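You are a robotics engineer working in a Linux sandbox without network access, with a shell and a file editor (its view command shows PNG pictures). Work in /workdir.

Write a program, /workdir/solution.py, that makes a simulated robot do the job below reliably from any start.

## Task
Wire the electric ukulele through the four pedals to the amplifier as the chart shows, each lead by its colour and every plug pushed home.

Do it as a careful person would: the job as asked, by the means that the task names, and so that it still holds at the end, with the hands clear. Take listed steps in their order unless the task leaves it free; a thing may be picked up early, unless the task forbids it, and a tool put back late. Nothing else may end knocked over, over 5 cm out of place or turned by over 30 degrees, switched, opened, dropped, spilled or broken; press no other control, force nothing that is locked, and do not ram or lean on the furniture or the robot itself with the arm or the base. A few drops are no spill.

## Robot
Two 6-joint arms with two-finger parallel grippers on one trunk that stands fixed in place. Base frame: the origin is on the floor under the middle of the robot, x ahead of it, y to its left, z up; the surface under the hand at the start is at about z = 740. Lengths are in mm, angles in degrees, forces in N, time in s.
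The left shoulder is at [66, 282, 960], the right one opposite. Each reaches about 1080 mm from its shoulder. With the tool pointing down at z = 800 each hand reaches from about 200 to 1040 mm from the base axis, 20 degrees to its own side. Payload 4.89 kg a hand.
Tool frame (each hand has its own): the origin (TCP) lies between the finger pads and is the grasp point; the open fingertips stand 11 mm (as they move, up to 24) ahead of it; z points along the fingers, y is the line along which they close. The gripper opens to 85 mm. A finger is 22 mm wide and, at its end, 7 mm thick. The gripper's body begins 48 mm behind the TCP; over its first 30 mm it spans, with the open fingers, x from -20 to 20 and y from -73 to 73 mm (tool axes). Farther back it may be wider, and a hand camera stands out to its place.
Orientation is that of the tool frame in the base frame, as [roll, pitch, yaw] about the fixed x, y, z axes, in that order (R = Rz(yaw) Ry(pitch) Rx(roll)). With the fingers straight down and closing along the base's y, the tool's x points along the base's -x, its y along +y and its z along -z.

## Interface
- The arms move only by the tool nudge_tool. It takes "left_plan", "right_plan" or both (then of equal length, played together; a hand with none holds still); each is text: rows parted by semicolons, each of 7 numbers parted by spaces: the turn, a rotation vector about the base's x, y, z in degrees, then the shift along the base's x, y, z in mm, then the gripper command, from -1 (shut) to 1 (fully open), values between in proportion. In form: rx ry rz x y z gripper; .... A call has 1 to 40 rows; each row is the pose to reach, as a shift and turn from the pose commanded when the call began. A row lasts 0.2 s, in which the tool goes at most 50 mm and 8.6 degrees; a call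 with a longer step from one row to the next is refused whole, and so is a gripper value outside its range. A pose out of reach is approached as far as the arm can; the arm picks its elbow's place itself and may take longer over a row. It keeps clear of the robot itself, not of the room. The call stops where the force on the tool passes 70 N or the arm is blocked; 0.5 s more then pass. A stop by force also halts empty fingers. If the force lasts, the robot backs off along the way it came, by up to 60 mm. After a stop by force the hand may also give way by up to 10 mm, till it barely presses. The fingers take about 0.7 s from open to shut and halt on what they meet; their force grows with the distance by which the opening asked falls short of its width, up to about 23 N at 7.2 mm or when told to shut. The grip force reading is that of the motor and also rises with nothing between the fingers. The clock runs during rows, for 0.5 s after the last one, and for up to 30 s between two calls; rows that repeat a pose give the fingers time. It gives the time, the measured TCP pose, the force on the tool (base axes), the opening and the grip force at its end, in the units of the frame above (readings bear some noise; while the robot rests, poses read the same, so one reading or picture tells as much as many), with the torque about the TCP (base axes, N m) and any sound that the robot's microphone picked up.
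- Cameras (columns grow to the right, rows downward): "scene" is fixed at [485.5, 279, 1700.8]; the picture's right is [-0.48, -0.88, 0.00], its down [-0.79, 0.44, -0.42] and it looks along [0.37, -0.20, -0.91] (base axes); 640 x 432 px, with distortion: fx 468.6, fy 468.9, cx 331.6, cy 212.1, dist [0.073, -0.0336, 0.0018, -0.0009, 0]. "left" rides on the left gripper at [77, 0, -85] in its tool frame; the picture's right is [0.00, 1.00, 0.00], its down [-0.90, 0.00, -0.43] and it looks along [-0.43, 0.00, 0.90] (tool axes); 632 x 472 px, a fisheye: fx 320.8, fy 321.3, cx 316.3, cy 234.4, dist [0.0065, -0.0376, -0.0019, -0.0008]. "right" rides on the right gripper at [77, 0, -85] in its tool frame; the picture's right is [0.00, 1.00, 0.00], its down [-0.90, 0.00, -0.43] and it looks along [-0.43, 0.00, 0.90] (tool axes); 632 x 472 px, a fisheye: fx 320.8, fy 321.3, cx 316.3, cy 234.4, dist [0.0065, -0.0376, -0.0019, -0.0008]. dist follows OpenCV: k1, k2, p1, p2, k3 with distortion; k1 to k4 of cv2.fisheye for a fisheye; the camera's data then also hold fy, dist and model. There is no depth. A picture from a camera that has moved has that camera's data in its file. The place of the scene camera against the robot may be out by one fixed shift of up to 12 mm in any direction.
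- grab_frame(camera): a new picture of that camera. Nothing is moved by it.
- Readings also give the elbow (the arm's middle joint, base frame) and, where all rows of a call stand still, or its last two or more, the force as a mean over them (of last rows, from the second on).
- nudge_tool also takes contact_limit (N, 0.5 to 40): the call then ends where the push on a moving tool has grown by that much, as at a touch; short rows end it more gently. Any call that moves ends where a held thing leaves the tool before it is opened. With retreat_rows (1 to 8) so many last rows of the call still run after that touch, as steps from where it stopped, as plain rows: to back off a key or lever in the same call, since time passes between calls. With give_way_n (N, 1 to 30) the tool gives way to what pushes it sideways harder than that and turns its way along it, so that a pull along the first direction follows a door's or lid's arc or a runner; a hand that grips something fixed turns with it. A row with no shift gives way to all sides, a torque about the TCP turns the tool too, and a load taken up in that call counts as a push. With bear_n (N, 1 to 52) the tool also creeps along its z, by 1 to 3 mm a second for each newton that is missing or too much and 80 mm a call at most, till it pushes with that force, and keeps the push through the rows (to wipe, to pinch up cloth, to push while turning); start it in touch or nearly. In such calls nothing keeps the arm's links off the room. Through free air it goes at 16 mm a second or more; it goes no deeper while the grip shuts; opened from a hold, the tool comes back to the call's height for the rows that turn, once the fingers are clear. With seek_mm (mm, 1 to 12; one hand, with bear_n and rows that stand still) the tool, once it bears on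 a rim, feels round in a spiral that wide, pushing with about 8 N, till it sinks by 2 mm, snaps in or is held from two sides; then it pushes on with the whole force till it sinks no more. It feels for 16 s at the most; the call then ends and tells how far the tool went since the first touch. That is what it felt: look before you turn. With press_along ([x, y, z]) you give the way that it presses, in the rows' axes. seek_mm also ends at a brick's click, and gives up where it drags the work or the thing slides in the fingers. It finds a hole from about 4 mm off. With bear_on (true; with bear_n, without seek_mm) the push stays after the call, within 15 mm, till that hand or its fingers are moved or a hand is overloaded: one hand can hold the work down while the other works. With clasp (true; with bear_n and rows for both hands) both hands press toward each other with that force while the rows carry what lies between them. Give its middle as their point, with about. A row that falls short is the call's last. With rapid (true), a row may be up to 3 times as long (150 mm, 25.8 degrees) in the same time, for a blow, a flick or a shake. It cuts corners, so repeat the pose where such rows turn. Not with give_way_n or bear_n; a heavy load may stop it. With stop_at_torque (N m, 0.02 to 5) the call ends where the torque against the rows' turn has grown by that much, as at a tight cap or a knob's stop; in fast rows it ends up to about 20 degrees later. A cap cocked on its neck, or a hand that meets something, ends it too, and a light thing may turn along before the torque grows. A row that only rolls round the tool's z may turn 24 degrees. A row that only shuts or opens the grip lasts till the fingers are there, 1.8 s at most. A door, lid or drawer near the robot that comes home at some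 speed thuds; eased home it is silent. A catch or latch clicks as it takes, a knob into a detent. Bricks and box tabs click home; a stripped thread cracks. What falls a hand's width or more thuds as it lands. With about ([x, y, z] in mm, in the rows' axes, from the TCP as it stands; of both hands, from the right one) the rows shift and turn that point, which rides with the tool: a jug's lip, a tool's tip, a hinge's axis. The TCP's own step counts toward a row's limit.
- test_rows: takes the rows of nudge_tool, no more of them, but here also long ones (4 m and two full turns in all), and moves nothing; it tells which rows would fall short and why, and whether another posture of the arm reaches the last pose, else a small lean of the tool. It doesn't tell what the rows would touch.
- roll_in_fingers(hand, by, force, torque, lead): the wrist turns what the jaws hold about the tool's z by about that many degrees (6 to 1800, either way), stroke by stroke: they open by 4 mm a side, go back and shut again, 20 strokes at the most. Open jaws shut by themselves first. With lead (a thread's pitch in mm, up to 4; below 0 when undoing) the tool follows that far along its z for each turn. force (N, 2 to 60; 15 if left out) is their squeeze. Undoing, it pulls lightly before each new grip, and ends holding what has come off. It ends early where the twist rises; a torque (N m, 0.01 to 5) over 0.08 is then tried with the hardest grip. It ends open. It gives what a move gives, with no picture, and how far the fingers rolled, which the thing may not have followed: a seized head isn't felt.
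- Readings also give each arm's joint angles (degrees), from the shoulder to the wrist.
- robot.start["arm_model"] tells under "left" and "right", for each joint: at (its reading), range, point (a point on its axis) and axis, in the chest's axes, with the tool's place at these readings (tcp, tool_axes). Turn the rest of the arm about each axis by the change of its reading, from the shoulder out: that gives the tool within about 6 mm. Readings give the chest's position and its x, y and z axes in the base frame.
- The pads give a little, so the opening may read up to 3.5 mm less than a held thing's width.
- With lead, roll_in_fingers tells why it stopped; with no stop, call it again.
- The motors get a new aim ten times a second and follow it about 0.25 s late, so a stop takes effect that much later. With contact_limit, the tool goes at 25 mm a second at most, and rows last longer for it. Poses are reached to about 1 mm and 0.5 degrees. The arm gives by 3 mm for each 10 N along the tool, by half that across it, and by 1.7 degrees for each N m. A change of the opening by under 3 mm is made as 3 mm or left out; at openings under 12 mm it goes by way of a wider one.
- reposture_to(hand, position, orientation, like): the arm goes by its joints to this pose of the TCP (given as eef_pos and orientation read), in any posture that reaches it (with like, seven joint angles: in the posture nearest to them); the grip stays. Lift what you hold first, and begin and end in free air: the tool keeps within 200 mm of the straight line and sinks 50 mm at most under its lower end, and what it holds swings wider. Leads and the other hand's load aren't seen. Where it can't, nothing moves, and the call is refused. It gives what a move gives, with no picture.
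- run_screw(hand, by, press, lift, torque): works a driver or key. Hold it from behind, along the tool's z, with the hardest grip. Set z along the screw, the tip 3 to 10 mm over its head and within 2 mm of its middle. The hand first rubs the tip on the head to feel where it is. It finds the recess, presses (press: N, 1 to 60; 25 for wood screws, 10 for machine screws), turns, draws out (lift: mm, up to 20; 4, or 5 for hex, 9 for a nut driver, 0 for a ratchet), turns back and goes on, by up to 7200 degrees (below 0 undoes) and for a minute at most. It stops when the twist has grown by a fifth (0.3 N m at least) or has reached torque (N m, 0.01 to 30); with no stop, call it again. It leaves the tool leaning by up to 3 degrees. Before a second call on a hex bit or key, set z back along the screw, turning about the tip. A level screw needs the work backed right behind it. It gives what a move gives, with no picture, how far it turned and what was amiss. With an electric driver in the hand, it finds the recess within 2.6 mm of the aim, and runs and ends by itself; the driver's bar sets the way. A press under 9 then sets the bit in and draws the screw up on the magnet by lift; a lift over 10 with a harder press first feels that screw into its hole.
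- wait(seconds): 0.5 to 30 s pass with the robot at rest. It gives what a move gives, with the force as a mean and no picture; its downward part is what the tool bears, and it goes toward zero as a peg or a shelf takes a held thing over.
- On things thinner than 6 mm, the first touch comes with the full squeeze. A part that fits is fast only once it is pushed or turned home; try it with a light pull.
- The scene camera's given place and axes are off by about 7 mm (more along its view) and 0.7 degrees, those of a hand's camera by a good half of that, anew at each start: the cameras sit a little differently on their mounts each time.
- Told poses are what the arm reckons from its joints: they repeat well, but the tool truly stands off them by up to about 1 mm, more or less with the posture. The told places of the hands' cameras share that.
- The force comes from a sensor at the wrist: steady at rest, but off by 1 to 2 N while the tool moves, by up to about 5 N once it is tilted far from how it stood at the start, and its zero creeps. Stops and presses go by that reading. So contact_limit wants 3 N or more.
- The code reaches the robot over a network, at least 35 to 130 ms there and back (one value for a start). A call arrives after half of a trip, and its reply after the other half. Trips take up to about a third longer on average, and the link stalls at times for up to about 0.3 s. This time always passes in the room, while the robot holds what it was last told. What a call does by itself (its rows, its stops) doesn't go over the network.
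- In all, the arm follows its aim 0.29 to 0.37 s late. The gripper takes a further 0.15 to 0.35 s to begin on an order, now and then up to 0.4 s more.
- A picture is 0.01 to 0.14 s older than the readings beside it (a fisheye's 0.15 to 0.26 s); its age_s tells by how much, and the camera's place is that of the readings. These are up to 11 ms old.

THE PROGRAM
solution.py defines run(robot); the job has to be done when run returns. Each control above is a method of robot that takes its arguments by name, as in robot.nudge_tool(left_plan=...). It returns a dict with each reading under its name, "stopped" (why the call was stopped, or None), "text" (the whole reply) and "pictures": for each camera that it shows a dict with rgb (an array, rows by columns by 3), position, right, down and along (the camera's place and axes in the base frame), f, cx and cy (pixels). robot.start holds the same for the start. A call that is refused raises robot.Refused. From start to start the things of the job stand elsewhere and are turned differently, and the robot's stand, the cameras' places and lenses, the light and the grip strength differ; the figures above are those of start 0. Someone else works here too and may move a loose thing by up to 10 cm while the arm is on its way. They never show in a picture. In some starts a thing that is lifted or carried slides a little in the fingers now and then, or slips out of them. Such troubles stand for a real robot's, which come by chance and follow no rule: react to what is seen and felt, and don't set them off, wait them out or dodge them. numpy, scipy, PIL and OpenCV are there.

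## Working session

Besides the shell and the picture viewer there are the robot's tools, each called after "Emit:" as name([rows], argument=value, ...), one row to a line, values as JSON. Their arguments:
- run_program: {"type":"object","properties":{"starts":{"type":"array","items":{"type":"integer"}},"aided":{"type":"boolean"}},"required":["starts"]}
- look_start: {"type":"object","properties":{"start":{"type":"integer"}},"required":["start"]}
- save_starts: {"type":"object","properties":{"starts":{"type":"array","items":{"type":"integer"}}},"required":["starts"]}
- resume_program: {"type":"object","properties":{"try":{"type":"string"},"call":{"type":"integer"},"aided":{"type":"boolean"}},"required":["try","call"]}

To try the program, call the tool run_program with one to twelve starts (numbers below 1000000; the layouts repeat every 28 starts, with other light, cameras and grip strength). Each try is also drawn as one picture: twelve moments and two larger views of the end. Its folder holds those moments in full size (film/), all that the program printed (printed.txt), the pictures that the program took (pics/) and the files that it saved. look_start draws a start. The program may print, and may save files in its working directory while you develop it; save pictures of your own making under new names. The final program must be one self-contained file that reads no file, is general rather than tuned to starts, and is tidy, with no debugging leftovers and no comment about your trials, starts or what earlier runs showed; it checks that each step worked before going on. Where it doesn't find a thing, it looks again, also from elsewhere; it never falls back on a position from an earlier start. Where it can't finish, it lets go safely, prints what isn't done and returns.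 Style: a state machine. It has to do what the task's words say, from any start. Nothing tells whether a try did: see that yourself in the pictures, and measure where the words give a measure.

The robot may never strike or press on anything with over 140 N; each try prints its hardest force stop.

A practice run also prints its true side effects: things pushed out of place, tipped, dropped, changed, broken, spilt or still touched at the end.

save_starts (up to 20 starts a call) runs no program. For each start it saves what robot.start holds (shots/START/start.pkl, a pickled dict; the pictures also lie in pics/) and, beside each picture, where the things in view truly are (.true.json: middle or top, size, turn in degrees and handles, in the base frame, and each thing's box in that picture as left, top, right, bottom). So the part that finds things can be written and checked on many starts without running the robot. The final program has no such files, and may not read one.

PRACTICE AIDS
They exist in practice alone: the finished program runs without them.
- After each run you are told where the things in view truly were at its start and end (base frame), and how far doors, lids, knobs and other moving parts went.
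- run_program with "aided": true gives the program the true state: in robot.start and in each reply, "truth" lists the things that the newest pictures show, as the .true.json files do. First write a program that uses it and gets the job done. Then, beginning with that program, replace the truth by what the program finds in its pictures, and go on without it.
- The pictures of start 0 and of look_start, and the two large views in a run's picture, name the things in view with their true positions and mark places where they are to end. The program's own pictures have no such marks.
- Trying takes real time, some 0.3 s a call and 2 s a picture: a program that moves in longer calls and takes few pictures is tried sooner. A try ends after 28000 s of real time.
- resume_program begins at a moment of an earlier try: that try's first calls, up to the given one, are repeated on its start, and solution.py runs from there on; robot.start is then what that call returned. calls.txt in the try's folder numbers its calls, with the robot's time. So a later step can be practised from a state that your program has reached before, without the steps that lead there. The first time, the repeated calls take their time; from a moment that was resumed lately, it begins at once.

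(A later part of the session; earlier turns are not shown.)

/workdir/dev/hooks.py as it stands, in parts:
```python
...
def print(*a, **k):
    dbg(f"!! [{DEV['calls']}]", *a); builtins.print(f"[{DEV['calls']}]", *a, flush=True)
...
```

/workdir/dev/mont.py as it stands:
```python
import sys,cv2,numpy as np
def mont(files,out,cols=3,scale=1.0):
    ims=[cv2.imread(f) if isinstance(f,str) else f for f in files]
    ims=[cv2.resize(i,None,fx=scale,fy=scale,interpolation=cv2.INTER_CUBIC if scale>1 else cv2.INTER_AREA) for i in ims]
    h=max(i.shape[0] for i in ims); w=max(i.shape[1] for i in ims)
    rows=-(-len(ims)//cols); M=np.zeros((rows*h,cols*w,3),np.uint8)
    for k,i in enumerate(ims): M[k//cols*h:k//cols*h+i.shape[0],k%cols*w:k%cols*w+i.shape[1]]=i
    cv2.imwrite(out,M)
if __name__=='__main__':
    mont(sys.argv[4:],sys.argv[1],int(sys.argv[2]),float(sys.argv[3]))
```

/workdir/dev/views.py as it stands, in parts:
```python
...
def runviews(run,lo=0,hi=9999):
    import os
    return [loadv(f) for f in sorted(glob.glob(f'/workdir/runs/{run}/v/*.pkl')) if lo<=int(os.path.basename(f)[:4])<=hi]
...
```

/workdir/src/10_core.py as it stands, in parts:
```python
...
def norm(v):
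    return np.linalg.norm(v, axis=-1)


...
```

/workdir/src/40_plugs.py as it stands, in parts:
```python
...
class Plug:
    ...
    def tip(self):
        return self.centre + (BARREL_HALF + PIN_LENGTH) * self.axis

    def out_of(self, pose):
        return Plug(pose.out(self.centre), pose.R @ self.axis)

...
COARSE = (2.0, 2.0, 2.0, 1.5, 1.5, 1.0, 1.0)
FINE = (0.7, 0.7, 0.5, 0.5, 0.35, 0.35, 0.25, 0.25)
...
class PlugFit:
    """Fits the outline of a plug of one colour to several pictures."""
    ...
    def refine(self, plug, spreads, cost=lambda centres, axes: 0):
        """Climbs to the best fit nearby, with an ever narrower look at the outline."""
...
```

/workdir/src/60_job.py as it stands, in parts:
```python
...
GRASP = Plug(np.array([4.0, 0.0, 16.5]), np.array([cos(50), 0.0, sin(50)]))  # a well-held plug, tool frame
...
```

View /tmp/a.png

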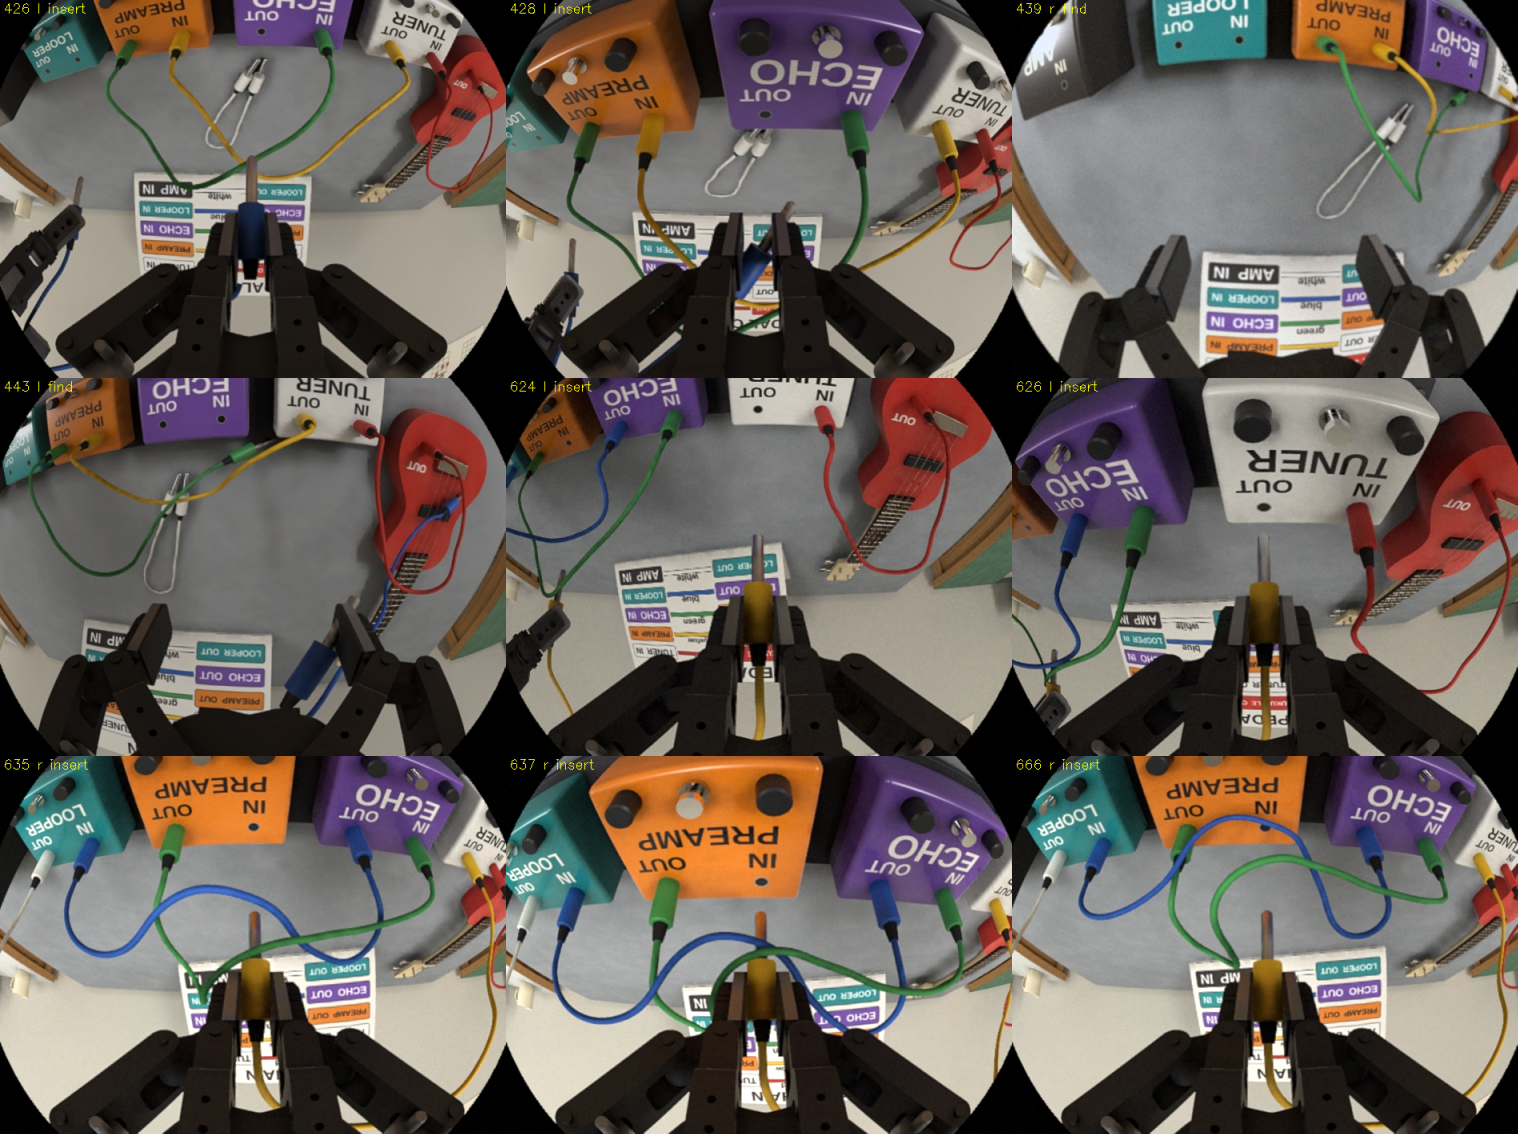

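```bash
cd /workdir; cat > /tmp/x5.py <<'E'
from views import *
np.set_printoptions(suppress=True,linewidth=200)
print([(v.call,v.opening) for v in runviews('018_start27',420,428)])
E=[]
for run in sorted(glob.glob('/workdir/runs/017_*'))+['/workdir/runs/018_start1','/workdir/runs/018_start19']:
    run=run.split('/')[-1]; V=runviews(run,40)
    for i,v in enumerate(V[:-1]):
        if v.state=='take' and V[i+1].state!='take' or v.state=='take' and V[i+1].hand!=v.hand:
            if v.opening<30: continue
            f1,f2,n90,n140,inh=V[i-4:i+1]
            tr=[t for t in inh.truth if t['name']==v.colour+' plug' and t['centre'][2]<1100]
            if not tr or norm(inh.tool.p-tr[0]['centre'])>40: continue
            t=tr[0]; p0=GRASP.out_of(inh.tool)
            r=[]
            for W in ([n90,n140,inh],[f1,f2,n140,inh],[f2,n140,inh]):
                p=PlugFit(W,v.colour).refine(p0,COARSE[4:]+FINE)
                r.append(np.r_[(p.centre+10*p.axis-t['centre'])@inh.tool.R, np.degrees(np.arccos(-p.axis[2]))-t['tilt'], p.tip@inh.tool.R])
            r=np.array(r); r[:,4:]-=r[0,4:].copy(); E.append(r)
E=np.array(E); print(len(E))
for k in range(3): print('mean',E[:,k].mean(0).round(2),'sd',E[:,k].std(0).round(2),'max',np.abs(E[:,k]-E[:,k].mean(0)).max(0).round(1))
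E
dev/py /tmp/x5.py; grep -h PUSHED runs/01[78]_*/log.txt | sed 's/.*\[\[//; s/\]\]//' | tr -d , | awk '{d=sqrt($1*$1+$2*$2); print d}' | sort -n | awk '{a[NR]=$1} END{print NR,a[int(NR*.5)],a[int(NR*.9)],a[NR]}'
```

```text
[(420, 43.9), (422, 43.9), (426, 13.9), (428, 18.0)]
86
mean [ 0.96 -0.33  0.76  0.15  0.    0.    0.  ] sd [1.04 0.82 0.92 0.54 0.   0.   0.  ] max [7.7 4.4 3.9 1.6 0.  0.  0. ]
mean [ 1.01 -0.3   0.78  0.13  0.05  0.04  0.01] sd [1.03 0.68 0.95 0.53 0.35 0.54 0.47] max [7.8 1.7 4.  1.5 1.3 4.9 1.9]
mean [ 0.96 -0.33  0.8   0.14  0.01 -0.    0.03] sd [1.01 0.83 0.95 0.6  0.37 0.07 0.45] max [7.7 4.4 4.4 2.  1.4 0.2 1.4]
125 0.640312 1.72047 4.68188
```

```bash
cd /workdir; ls; ls src dev runs; wc -l src/*; cat dev/mk.sh
```

```text
__pycache__
dev
pics
runs
shots
solution.py
src
start0
dev:
base.py
cam.py
fake.py
hooks.py
kin.py
mk.sh
mont.py
py
stub.py
sv.py
views.py

runs:
003_start3
004_start3
005_start3
006_start3
007_start3
008_start3
009_start28
009_start34
009_start39
009_start43
010_start3
011_start10
011_start12
011_start13
011_start26
012_start3
013_start10
013_start3
014_start3
015_start0
015_start10
015_start13
015_start26
015_start3
015_start43
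016_start10
017_start0
017_start10
017_start26
017_start34
017_start39
017_start43
018_start1
018_start19
018_start2
018_start23
018_start27
018_start8

src:
10_core.py
20_rig.py
30_sight.py
40_plugs.py
50_plan.py
60_job.py
  232 src/10_core.py
  156 src/20_rig.py
  227 src/30_sight.py
  213 src/40_plugs.py
  104 src/50_plan.py
  600 src/60_job.py
 1532 total
#!/bin/bash
# mk.sh [extra.py...] : concatenates src and extras into solution.py; without extras the dbg lines are stripped
cd /workdir
python3 - "$@" <<'PY'
import sys,glob,re
parts=[open(f).read().strip('\n') for f in sorted(glob.glob('src/*.py'))+sys.argv[1:]]
s='\n\n\n'.join(parts)+'\n'
if len(sys.argv)==1: s=re.sub(r'(?m)^ *dbg\w*\(.*\n','',s)
open('solution.py','w').write(s)
PY
python3 -m py_compile solution.py
```

```bash
cd /workdir; cat src/10_core.py src/20_rig.py
```

```text
"""Wire an electric ukulele through four pedals to an amplifier as a chart shows.

The plugs lie flat and go into sockets that face up.  So one hand lifts a lead by one plug, and the
other takes the plug that then hangs pin down.  The hands change roles, so that both plugs are held
upright, and each hand pushes its plug in until it snaps home.

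Lengths are in mm, angles in degrees and forces in N; places are in the base frame unless noted.
"""
import copy
import itertools
from dataclasses import dataclass, field

import cv2
import numpy as np
from scipy.ndimage import maximum_filter
from scipy.optimize import least_squares
from scipy.spatial.transform import Rotation

X, Y, Z = np.eye(3)
HANDS = ("left", "right")
SIDE = {"left": 1, "right": -1}
OTHER = {"left": "right", "right": "left"}
DOWN = np.diag([-1.0, 1.0, -1.0])

TABLE_Z = 740.0
FULL_OPENING = 85.0
FINGERTIP, FINGER_HALF_WIDTH = 23.5, 11.0


class Setback(Exception):
    """A step did not work out; the state machine decides what to try next."""


# ---------------------------------------------------------------------------------------- geometry

def unit(v):
    v = np.asarray(v, float)
    return v / (np.linalg.norm(v, axis=-1, keepdims=True) + 1e-12)


def norm(v):
    return np.linalg.norm(v, axis=-1)


def dot(a, b):
    return np.sum(a * b, axis=-1)


def sin(angle):
    return np.sin(np.radians(angle))


def cos(angle):
    return np.cos(np.radians(angle))


def angle_of(y, x):
    return np.degrees(np.arctan2(y, x))


def heading(angle):
    return np.array([cos(angle), sin(angle), 0.0])


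def turn(axis, angle):
    return Rotation.from_rotvec(unit(axis) * angle, degrees=True).as_matrix()


def turn_between(a, b):
    """Size of the turn from frame a to frame b."""
    return np.degrees(np.arccos(np.clip((np.sum(a * b, axis=(-1, -2)) - 1) / 2, -1, 1)))


def normal_part(v, axis):
    return unit(v - axis * dot(v, axis)[..., None])


@dataclass
class Pose:
    """A place and a frame; either may be a whole stack of them."""
    p: np.ndarray
    R: np.ndarray

    def __getitem__(self, i):
        return Pose(self.p[i], self.R[i])

    def shifted(self, by):
        return Pose(self.p + by, self.R)

    def backed(self, distance):
        return self.shifted(-distance * self.R[..., 2])

    def out(self, local):
        return self.p + self.R @ local

    def into(self, point):
        return (point - self.p) @ self.R

    @staticmethod
    def stack(poses):
        return Pose(np.array([a.p for a in poses]), np.array([a.R for a in poses]))

    @staticmethod
    def joined(stacks):
        return Pose(np.concatenate([a.p for a in stacks]), np.concatenate([a.R for a in stacks]))


def straight(starts, goals, step=8.0):
    """Equally many poses along the straight way from each start to its goal, without the start."""
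    sizes = [max(norm(b.p - a.p) / step, turn_between(a.R, b.R) / 2.5) for a, b in zip(starts, goals)]
    count = int(max(sizes)) + 1
    s = np.arange(1, count + 1)[:, None] / count
    spins = [Rotation.from_matrix(b.R @ a.R.T).as_rotvec() for a, b in zip(starts, goals)]
    return [Pose(a.p + s * (b.p - a.p), Rotation.from_rotvec(s * spin).as_matrix() @ a.R)
            for a, b, spin in zip(starts, goals, spins)]


def leaning(azimuth, lean):
    """The frame of a tool that points down and leans its wrist and camera toward an azimuth."""
    return turn(Z, azimuth - 180) @ turn(Y, -lean) @ DOWN


@dataclass
class Box:
    pose: Pose
    half: np.ndarray

    @staticmethod
    def standing(middle, yaw, size, foot):
        return Box(Pose(np.array([middle[0], middle[1], foot + size[2] / 2]), turn(Z, yaw)), np.array(size) / 2)

    def distance(self, points):
        d = np.abs(self.pose.into(points)) - self.half
        return norm(np.maximum(d, 0)) + np.minimum(d.max(axis=-1), 0)


# -------------------------------------------------------------------------------------------- arms

def gripper_balls(opening):
    """Balls (x, y, z, radius) that cover the gripper, in the tool frame; the finger pads come first."""
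    half = opening / 2
    tip = FINGERTIP - 12.5 * (opening / FULL_OPENING) ** 3
    pads = [(x, s * (half + 3.5), tip - z, 3.6) for s in (-1, 1) for x in (-7.5, 0, 7.5) for z in (3.6, 11, 19, 27)]
    rest = [(0, 0, -68, 24), (0, 0, -105, 42), (0, 0, -140, 42), (0, 0, -185, 45),
            (83, 0, -98, 22), (55, 0, -110, 12), (-42, 0, -88, 22)]
    for s in (-1, 1):
        rest += [(0, s * (half + 7), tip - 36, 12), (0, s * (half + 10), tip - 52, 17),
                 (0, s * (0.5 * half + 34), -48, 19), (0, s * (48 + 0.2 * half), -66, 19), (0, s * 25, -72, 24)]
    return np.array(pads + rest, float)


PAD_BALLS = 24


class Arm:
    """Closed-form kinematics of one arm with its elbow up; the left arm mirrors the right one."""

    def __init__(self, start, hand):
        model = start["arm_model"][hand]
        self.used = [i for i, axis in enumerate(model["axis"]) if np.any(axis)]
        point, axis = (np.array(model[k], float)[self.used] for k in ("point", "axis"))
        self.limits = np.array(model["range"], float)[self.used]
        self.base = np.array(start["chest position"]) + point[0]
        self.mirror = np.array([1.0, -SIDE[hand], 1.0])
        self.upper = norm(np.cross(point[2] - point[1], axis[1]))
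        self.fore = norm(np.cross(point[3] - point[2], axis[1]))
        self.offset = abs((point[5] - point[0]) @ axis[1])
        self.wrist = abs((point[5] - point[4]) @ axis[4])
        self.length = abs((model["tcp"] - point[4]) @ axis[5])

    @staticmethod
    def _plane(q0):
        zero = np.zeros_like(q0)
        return np.stack([cos(q0), sin(q0), zero], -1), np.stack([-sin(q0), cos(q0), zero], -1)

    def joints(self, pose):
        """Joint angles for a pose, and the angle left to the nearest limit or singular posture."""
        x, z = pose.R[..., 0] * self.mirror, pose.R[..., 2] * self.mirror
        centre = (pose.p - self.base) * self.mirror - self.length * z
        radius = np.maximum(norm(centre[..., :2]), self.offset)
        q0 = angle_of(centre[..., 1], centre[..., 0]) - np.degrees(np.arcsin(self.offset / radius))
        ahead, across = self._plane(q0)
        link = unit(np.cross(across, z))
        end = centre + self.wrist * link
        u, v = dot(end, ahead), end[..., 2]
        bend = (u * u + v * v - self.upper ** 2 - self.fore ** 2) / (2 * self.upper * self.fore)
        q2 = np.degrees(np.arccos(np.clip(bend, -1, 1)))
        q1 = angle_of(u, v) - angle_of(self.fore * sin(q2), self.upper + self.fore * cos(q2))
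        q3 = (q1 + q2 + angle_of(-link[..., 2], -dot(link, ahead)) + 77) % 360 - 77
        q4 = np.degrees(np.arccos(np.clip(dot(z, across), -1, 1)))
        q5 = angle_of(dot(np.cross(link, x), z), dot(link, x))
        q = np.stack([q0, q1, q2, q3, q4, q5], -1)
        spare = np.minimum(q - self.limits[:, 0], self.limits[:, 1] - q).min(axis=-1)
        return q, np.minimum.reduce([spare - 2, q2 - 14, q4 - 18, 162 - q4])

    def _chain(self, q):
        q0, q1, q2, q3, q4, q5 = (q[..., i] for i in range(6))
        ahead, across = self._plane(q0)

        def lean(angle):
            return ahead * sin(angle)[..., None] + Z * cos(angle)[..., None]

        elbow = self.upper * lean(q1)
        end = elbow + self.fore * lean(q1 + q2)
        link = -lean(90 - (q3 - q1 - q2))
        z = across * cos(q4)[..., None] + np.cross(link, across) * sin(q4)[..., None]
        x = link * cos(q5)[..., None] + np.cross(z, link) * sin(q5)[..., None]
        return elbow, end, across, link, x, z

    def pose(self, q):
        _, end, across, link, x, z = self._chain(q)
        p = end + self.offset * across - self.wrist * link + self.length * z
        x, z = x * self.mirror, z * self.mirror
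        return Pose(self.base + p * self.mirror, np.stack([x, np.cross(z, x), z], -1))

    def swing(self, a, b):
        """Poses from a to b, without a, with every joint turning evenly."""
        start, end = self.joints(a)[0], self.joints(b)[0]
        count = int(np.abs(end - start).dot([14, 14, 9, 5, 4, 3]) / 9) + 1
        return self.pose(start + np.arange(1, count + 1)[:, None] / count * (end - start))

    def balls(self, pose, opening):
        """Centres and radii of balls that cover gripper, wrist and forearm."""
        elbow, end, across, link, _, z = self._chain(self.joints(pose)[0])
        corner = end + self.offset * across
        centre = corner - self.wrist * link
        links = [centre - 15 * z, (centre + corner) / 2, corner + 15 * link, (corner + end) / 2, end - 10 * across]
        links += [end + s * (elbow - end) for s in (0.2, 0.4, 0.6, 0.8, 1.0)]
        gripper = gripper_balls(opening)
        held = pose.p[..., None, :] + gripper[:, :3] @ np.swapaxes(pose.R, -1, -2)
        centres = np.concatenate([held, self.base + np.stack(links, -2) * self.mirror], -2)
        return centres, np.r_[gripper[:, 3], np.full(len(links), 52.0)]


# ----------------------------------------------------------------------------------------- cameras

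class View:
    """One picture of a hand camera, with that camera's mounting error taken out."""

    def __init__(self, picture, hand, tool, opening, mount, gain):
        self.hand, self.tool, self.opening = hand, tool, opening
        left, _, right = np.linalg.svd(np.array([picture["right"], picture["down"], picture["along"]], float).T)
        self.told = Pose(np.array(picture["position"], float), left @ right)
        self.focal = np.array([picture["f"], picture.get("fy", picture["f"])])
        self.centre = np.array([picture["cx"], picture["cy"]])
        self.dist = np.array(picture["dist"], float)
        self.raw = np.asarray(picture["rgb"])
        self.remount(mount)
        self.rebalance(gain)

    def remount(self, mount):
        self.eye = Pose(self.told.out(mount[:3]), self.told.R @ Rotation.from_rotvec(mount[3:], degrees=True).as_matrix())

    def rebalance(self, gain):
        self.rgb = (self.raw * gain).astype(np.float32)

    def table_gain(self, middle):
        """The gain of each colour that makes the table round a point read 100."""
        table = self.sample(self.raw, patch(np.r_[middle[:2], TABLE_Z], 110, 5))
        return 100 / np.maximum(np.median(table, axis=(0, 1)), 10)

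    def in_tool_frame(self):
        view = copy.copy(self)
        view.eye = Pose(self.tool.into(self.eye.p), self.tool.R.T @ self.eye.R)
        return view

    def project(self, points):
        local = self.eye.into(points)
        radius = norm(local[..., :2]) + 1e-9
        angle = np.minimum(np.arctan2(radius, local[..., 2]), 1.4)
        bent = angle * (1 + sum(k * angle ** (2 * i + 2) for i, k in enumerate(self.dist)))
        return self.centre + self.focal * local[..., :2] * (bent / radius)[..., None]

    def ray(self, pixels):
        flat = (np.asarray(pixels, float) - self.centre) / self.focal
        bent = angle = norm(flat)
        for _ in range(12):
            angle = np.minimum(bent / (1 + sum(k * angle ** (2 * i + 2) for i, k in enumerate(self.dist))), 1.4)
        local = np.concatenate([unit(flat) * np.sin(angle)[..., None], np.cos(angle)[..., None]], -1)
        return local @ self.eye.R.T

    def at_height(self, pixels, z):
        ray = self.ray(pixels)
        return self.eye.p + ray * ((z - self.eye.p[2]) / np.minimum(ray[..., 2], -1e-3))[..., None]

    def sample(self, image, points):
        """Values of an image of this view's size at a two-dimensional array of points."""
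        pixels = self.project(points).astype(np.float32)
        return cv2.remap(image, pixels[..., 0], pixels[..., 1], cv2.INTER_LINEAR)


# ------------------------------------------------------------------------------------------ motion

STIFFNESS = 5.0  # N for each mm that a tool is held back


class Rig:
    """The two arms: their readings, their commanded poses and the calls that move them."""

    def __init__(self, robot):
        self.robot = robot
        self.reading = robot.start
        self.arms = {hand: Arm(robot.start, hand) for hand in HANDS}
        self.aim = {hand: self.measured(hand) for hand in HANDS}
        self.asked = {hand: min(self.opening(hand), FULL_OPENING) for hand in HANDS}
        self.mount = {hand: np.zeros(6) for hand in HANDS}
        self.gain = {hand: np.ones(3) for hand in HANDS}

    def measured(self, hand):
        frame = Rotation.from_euler("xyz", self.reading[hand + "_orientation"], degrees=True).as_matrix()
        return Pose(np.array(self.reading[hand + "_eef_pos"], float), frame)

    def opening(self, hand):
        return self.reading[hand + "_opening"]

    def force(self, hand):
        return np.array(self.reading[hand + "_contact_force"], float)

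    def heard(self, sound):
        return sound in str(self.reading.get("heard"))

    def look(self, hand):
        picture = self.robot.grab_frame(camera=hand)["pictures"][hand]
        return View(picture, hand, self.measured(hand), self.opening(hand), self.mount[hand], self.gain[hand])

    def call(self, rows, **options):
        """Plays each hand's poses as the rows of one call; tells why it was stopped, or None."""
        for hand, poses in rows.items():
            start = self.aim[hand]
            turns = Rotation.from_matrix(poses.R @ start.R.T).as_rotvec(degrees=True)
            grips = np.full((len(turns), 1), 2 * self.asked[hand] / FULL_OPENING - 1)
            table = np.hstack([turns, poses.p - start.p, grips])
            options[hand + "_plan"] = "; ".join(" ".join(f"{v:.3f}" for v in row) for row in table)
        self.reading = self.robot.nudge_tool(**options)
        stopped = self.reading["stopped"]
        for hand, poses in rows.items():
            self.aim[hand] = self.measured(hand) if stopped else poses[-1]
        return stopped

    def stay(self, hand, count, **options):
        return self.call({hand: Pose.stack([self.aim[hand]] * count)}, **options)

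    def wait(self, seconds):
        self.reading = self.robot.wait(seconds=seconds)

    def grip(self, hand, opening):
        if abs(opening - self.asked[hand]) > 1:
            self.asked[hand] = opening
            self.stay(hand, 4)

    def follow(self, paths, pace=40.0, guard=None):
        """Follows finely sampled paths in step, at pace mm a row; with guard it ends at a push of that many N."""
        ways = {hand: Pose.joined([Pose.stack([self.aim[hand]]), path]) for hand, path in paths.items()}
        steps = np.max([np.maximum(norm(np.diff(way.p, axis=0)) / pace, turn_between(way.R[1:], way.R[:-1]) / 7.5)
                        for way in ways.values()], axis=0)
        rows, load = [], 0.0
        for i, step in enumerate(steps):
            if load + step > 1 and i:
                rows.append(i)
                load = 0.0
            load += step
        rows += [len(steps)] * 3
        options = {"contact_limit": guard} if guard else {}
        while rows:
            turned = np.any([turn_between(way.R[rows], self.aim[hand].R) > 150 for hand, way in ways.items()], axis=0)
            count = min(40, np.argmax(turned) if turned.any() else len(rows))
            stopped = self.call({hand: way[rows[:count]] for hand, way in ways.items()}, **options)
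            if stopped:
                return stopped
            rows = rows[count:]
        self.aim.update({hand: self.measured(hand) for hand in paths})
        return None

    def line(self, hand, goal, pace=30.0, guard=None):
        return self.follow({hand: straight([self.aim[hand]], [goal], min(pace, 8.0))[0]}, pace, guard)

    def reach(self, hand, goal, pace, guard=None):
        """Goes straight to a pose, and then makes up for what is missing."""
        stopped = self.line(hand, goal, pace, guard)
        if not stopped and norm(self.aim[hand].p - goal.p) > 0.8:
            return self.line(hand, goal, pace, guard)
        return stopped

    def ease(self, hand):
        """Takes the push off a hand that bears down."""
        push = self.force(hand)[2]
        if push > 6:
            self.line(hand, self.aim[hand].shifted(push / STIFFNESS * Z), pace=3)
```

```bash
cd /workdir; cat src/50_plan.py
```

```text
# ---------------------------------------------------------------------------------------- planning

OUT_OF_REACH = -1000.0
HOME = {hand: Pose(np.array([600.0, SIDE[hand] * 400, 1080]), DOWN) for hand in HANDS}


def facing(target, R, distance):
    """The tool pose with frame R whose camera has the target a little above its picture's middle."""
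    return Pose(target - R @ (np.array([77, 0, -85]) + distance * unit([-0.25, 0, 0.97])), R)


class Planner:
    """Knows what is in the way, and moves the arms round it."""

    def __init__(self, rig):
        self.rig = rig
        self.solid = {"table": Box.standing((1000, 0), 0, (820, 2000, 40), TABLE_Z - 40)}
        self.cables = {}

    def hidden(self, eye, points):
        """Which of the points an eye cannot see for the chart, a pedal or the amplifier."""
        sight = points[:, None] + np.linspace(0.02, 0.8, 40)[:, None] * (eye - points)[:, None]
        return np.any([self.solid[name].distance(sight).min(axis=-1) < 6
                       for name in PEDALS + (AMPLIFIER, "chart")], axis=0)

    def clearance(self, hand, poses, opening=None, pads=True, cables=True, beside=None):
        """For each of a stack of poses, the gap to the nearest thing, or OUT_OF_REACH."""
        rig, other = self.rig, OTHER[hand]
        centres, radii = rig.arms[hand].balls(poses, rig.opening(hand) if opening is None else opening)
        if not pads:
            centres, radii = centres[:, PAD_BALLS:], radii[PAD_BALLS:]
        boxes = list(self.solid.values()) + (list(self.cables.values()) if cables else [])
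        gaps = [(box.distance(centres) - radii).min(axis=-1) for box in boxes]
        others, other_radii = rig.arms[other].balls(beside or rig.aim[other], rig.opening(other))
        between = norm(centres[:, :, None] - others[..., None, :, :]) - radii[:, None] - other_radii
        gaps.append(between.min(axis=(1, 2)) - 10)
        least_spare = min(0, rig.arms[hand].joints(rig.aim[hand])[1] - 1)
        return np.where(rig.arms[hand].joints(poses)[1] > least_spare, np.min(gaps, axis=0), OUT_OF_REACH)

    def gap(self, hand, path, opening=None, **options):
        """The least clearance along a path, which the joints must be able to follow without a jump."""
        joints = self.rig.arms[hand].joints(path)[0]
        smooth = np.abs(np.diff(joints, axis=0)).max(initial=0) < 25
        return self.clearance(hand, path, opening, **options).min() if smooth else OUT_OF_REACH

    def route(self, hand, goal):
        """A free way for an empty hand: the direct one if there is, else one over higher or nearer poses."""
        arm, start = self.rig.arms[hand], self.rig.aim[hand]
        ends = self.clearance(hand, Pose.stack([start, goal]))
        if ends[1] < 0:
            return None
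        away = np.array([-60, SIDE[hand] * 60, 60])
        exits, entries = ([pose.shifted(60 * Z), pose.backed(70), pose.shifted(away), pose.shifted(2 * away)]
                          for pose in (start, goal))
        options = [[]] + [[via] for via in exits + entries + [HOME[hand]]]
        options += [[a, b] for a, b in zip(exits, entries)] + [[a, HOME[hand], b] for a in exits for b in entries]
        for vias in options:
            stops = [start] + vias + [goal]
            if (arm.joints(Pose.stack(stops[1:]))[1] > 0).all():
                path = Pose.joined([arm.swing(a, b) for a, b in zip(stops, stops[1:])])
                needed = np.minimum(ends[0] - 3 + 0.2 * norm(path.p - start.p), ends[1] - 3 + 0.2 * norm(path.p - goal.p))
                if (self.clearance(hand, path) > np.minimum(needed, 20)).all():
                    return path
        return None

    def go(self, paths, pace=40.0):
        stopped = self.rig.follow(paths, pace)
        if stopped:
            raise Setback(stopped)

    def travel(self, hand, goal):
        if norm(goal.p - self.rig.aim[hand].p) + turn_between(goal.R, self.rig.aim[hand].R) < 4:
            return
        path = self.route(hand, goal)
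        if path is None:
            raise Setback(f"the {hand} hand has no free way")
        self.go({hand: path})

    def visit(self, hand, poses):
        """Takes a hand to one after another of those poses that it can get to, and yields at each."""
        for pose in poses:
            if self.route(hand, pose) is not None:
                self.travel(hand, pose)
                yield pose

    def in_step(self, stages):
        """Straight paths for both hands through stages, each a pose for every hand, and their least clearance."""
        stages = [self.rig.aim] + stages
        legs = [straight([a[hand] for hand in HANDS], [b[hand] for hand in HANDS]) for a, b in zip(stages, stages[1:])]
        paths = {hand: Pose.joined([leg[i] for leg in legs]) for i, hand in enumerate(HANDS)}
        return paths, min(self.gap(hand, paths[hand], beside=paths[OTHER[hand]], cables=False, pads=False)
                          for hand in HANDS)

    def carry(self, choices, pace=25.0):
        """Moves both hands in step by the first roomy enough of several series of stages."""
        plans = []
        for stages in choices:
            plans.append(self.in_step(stages))
            if plans[-1][1] > 12:
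                break
        paths, gap = max(plans, key=lambda plan: plan[1])
        if gap < 0:
            raise Setback("the hands have no free way together")
        self.go(paths, pace)
```

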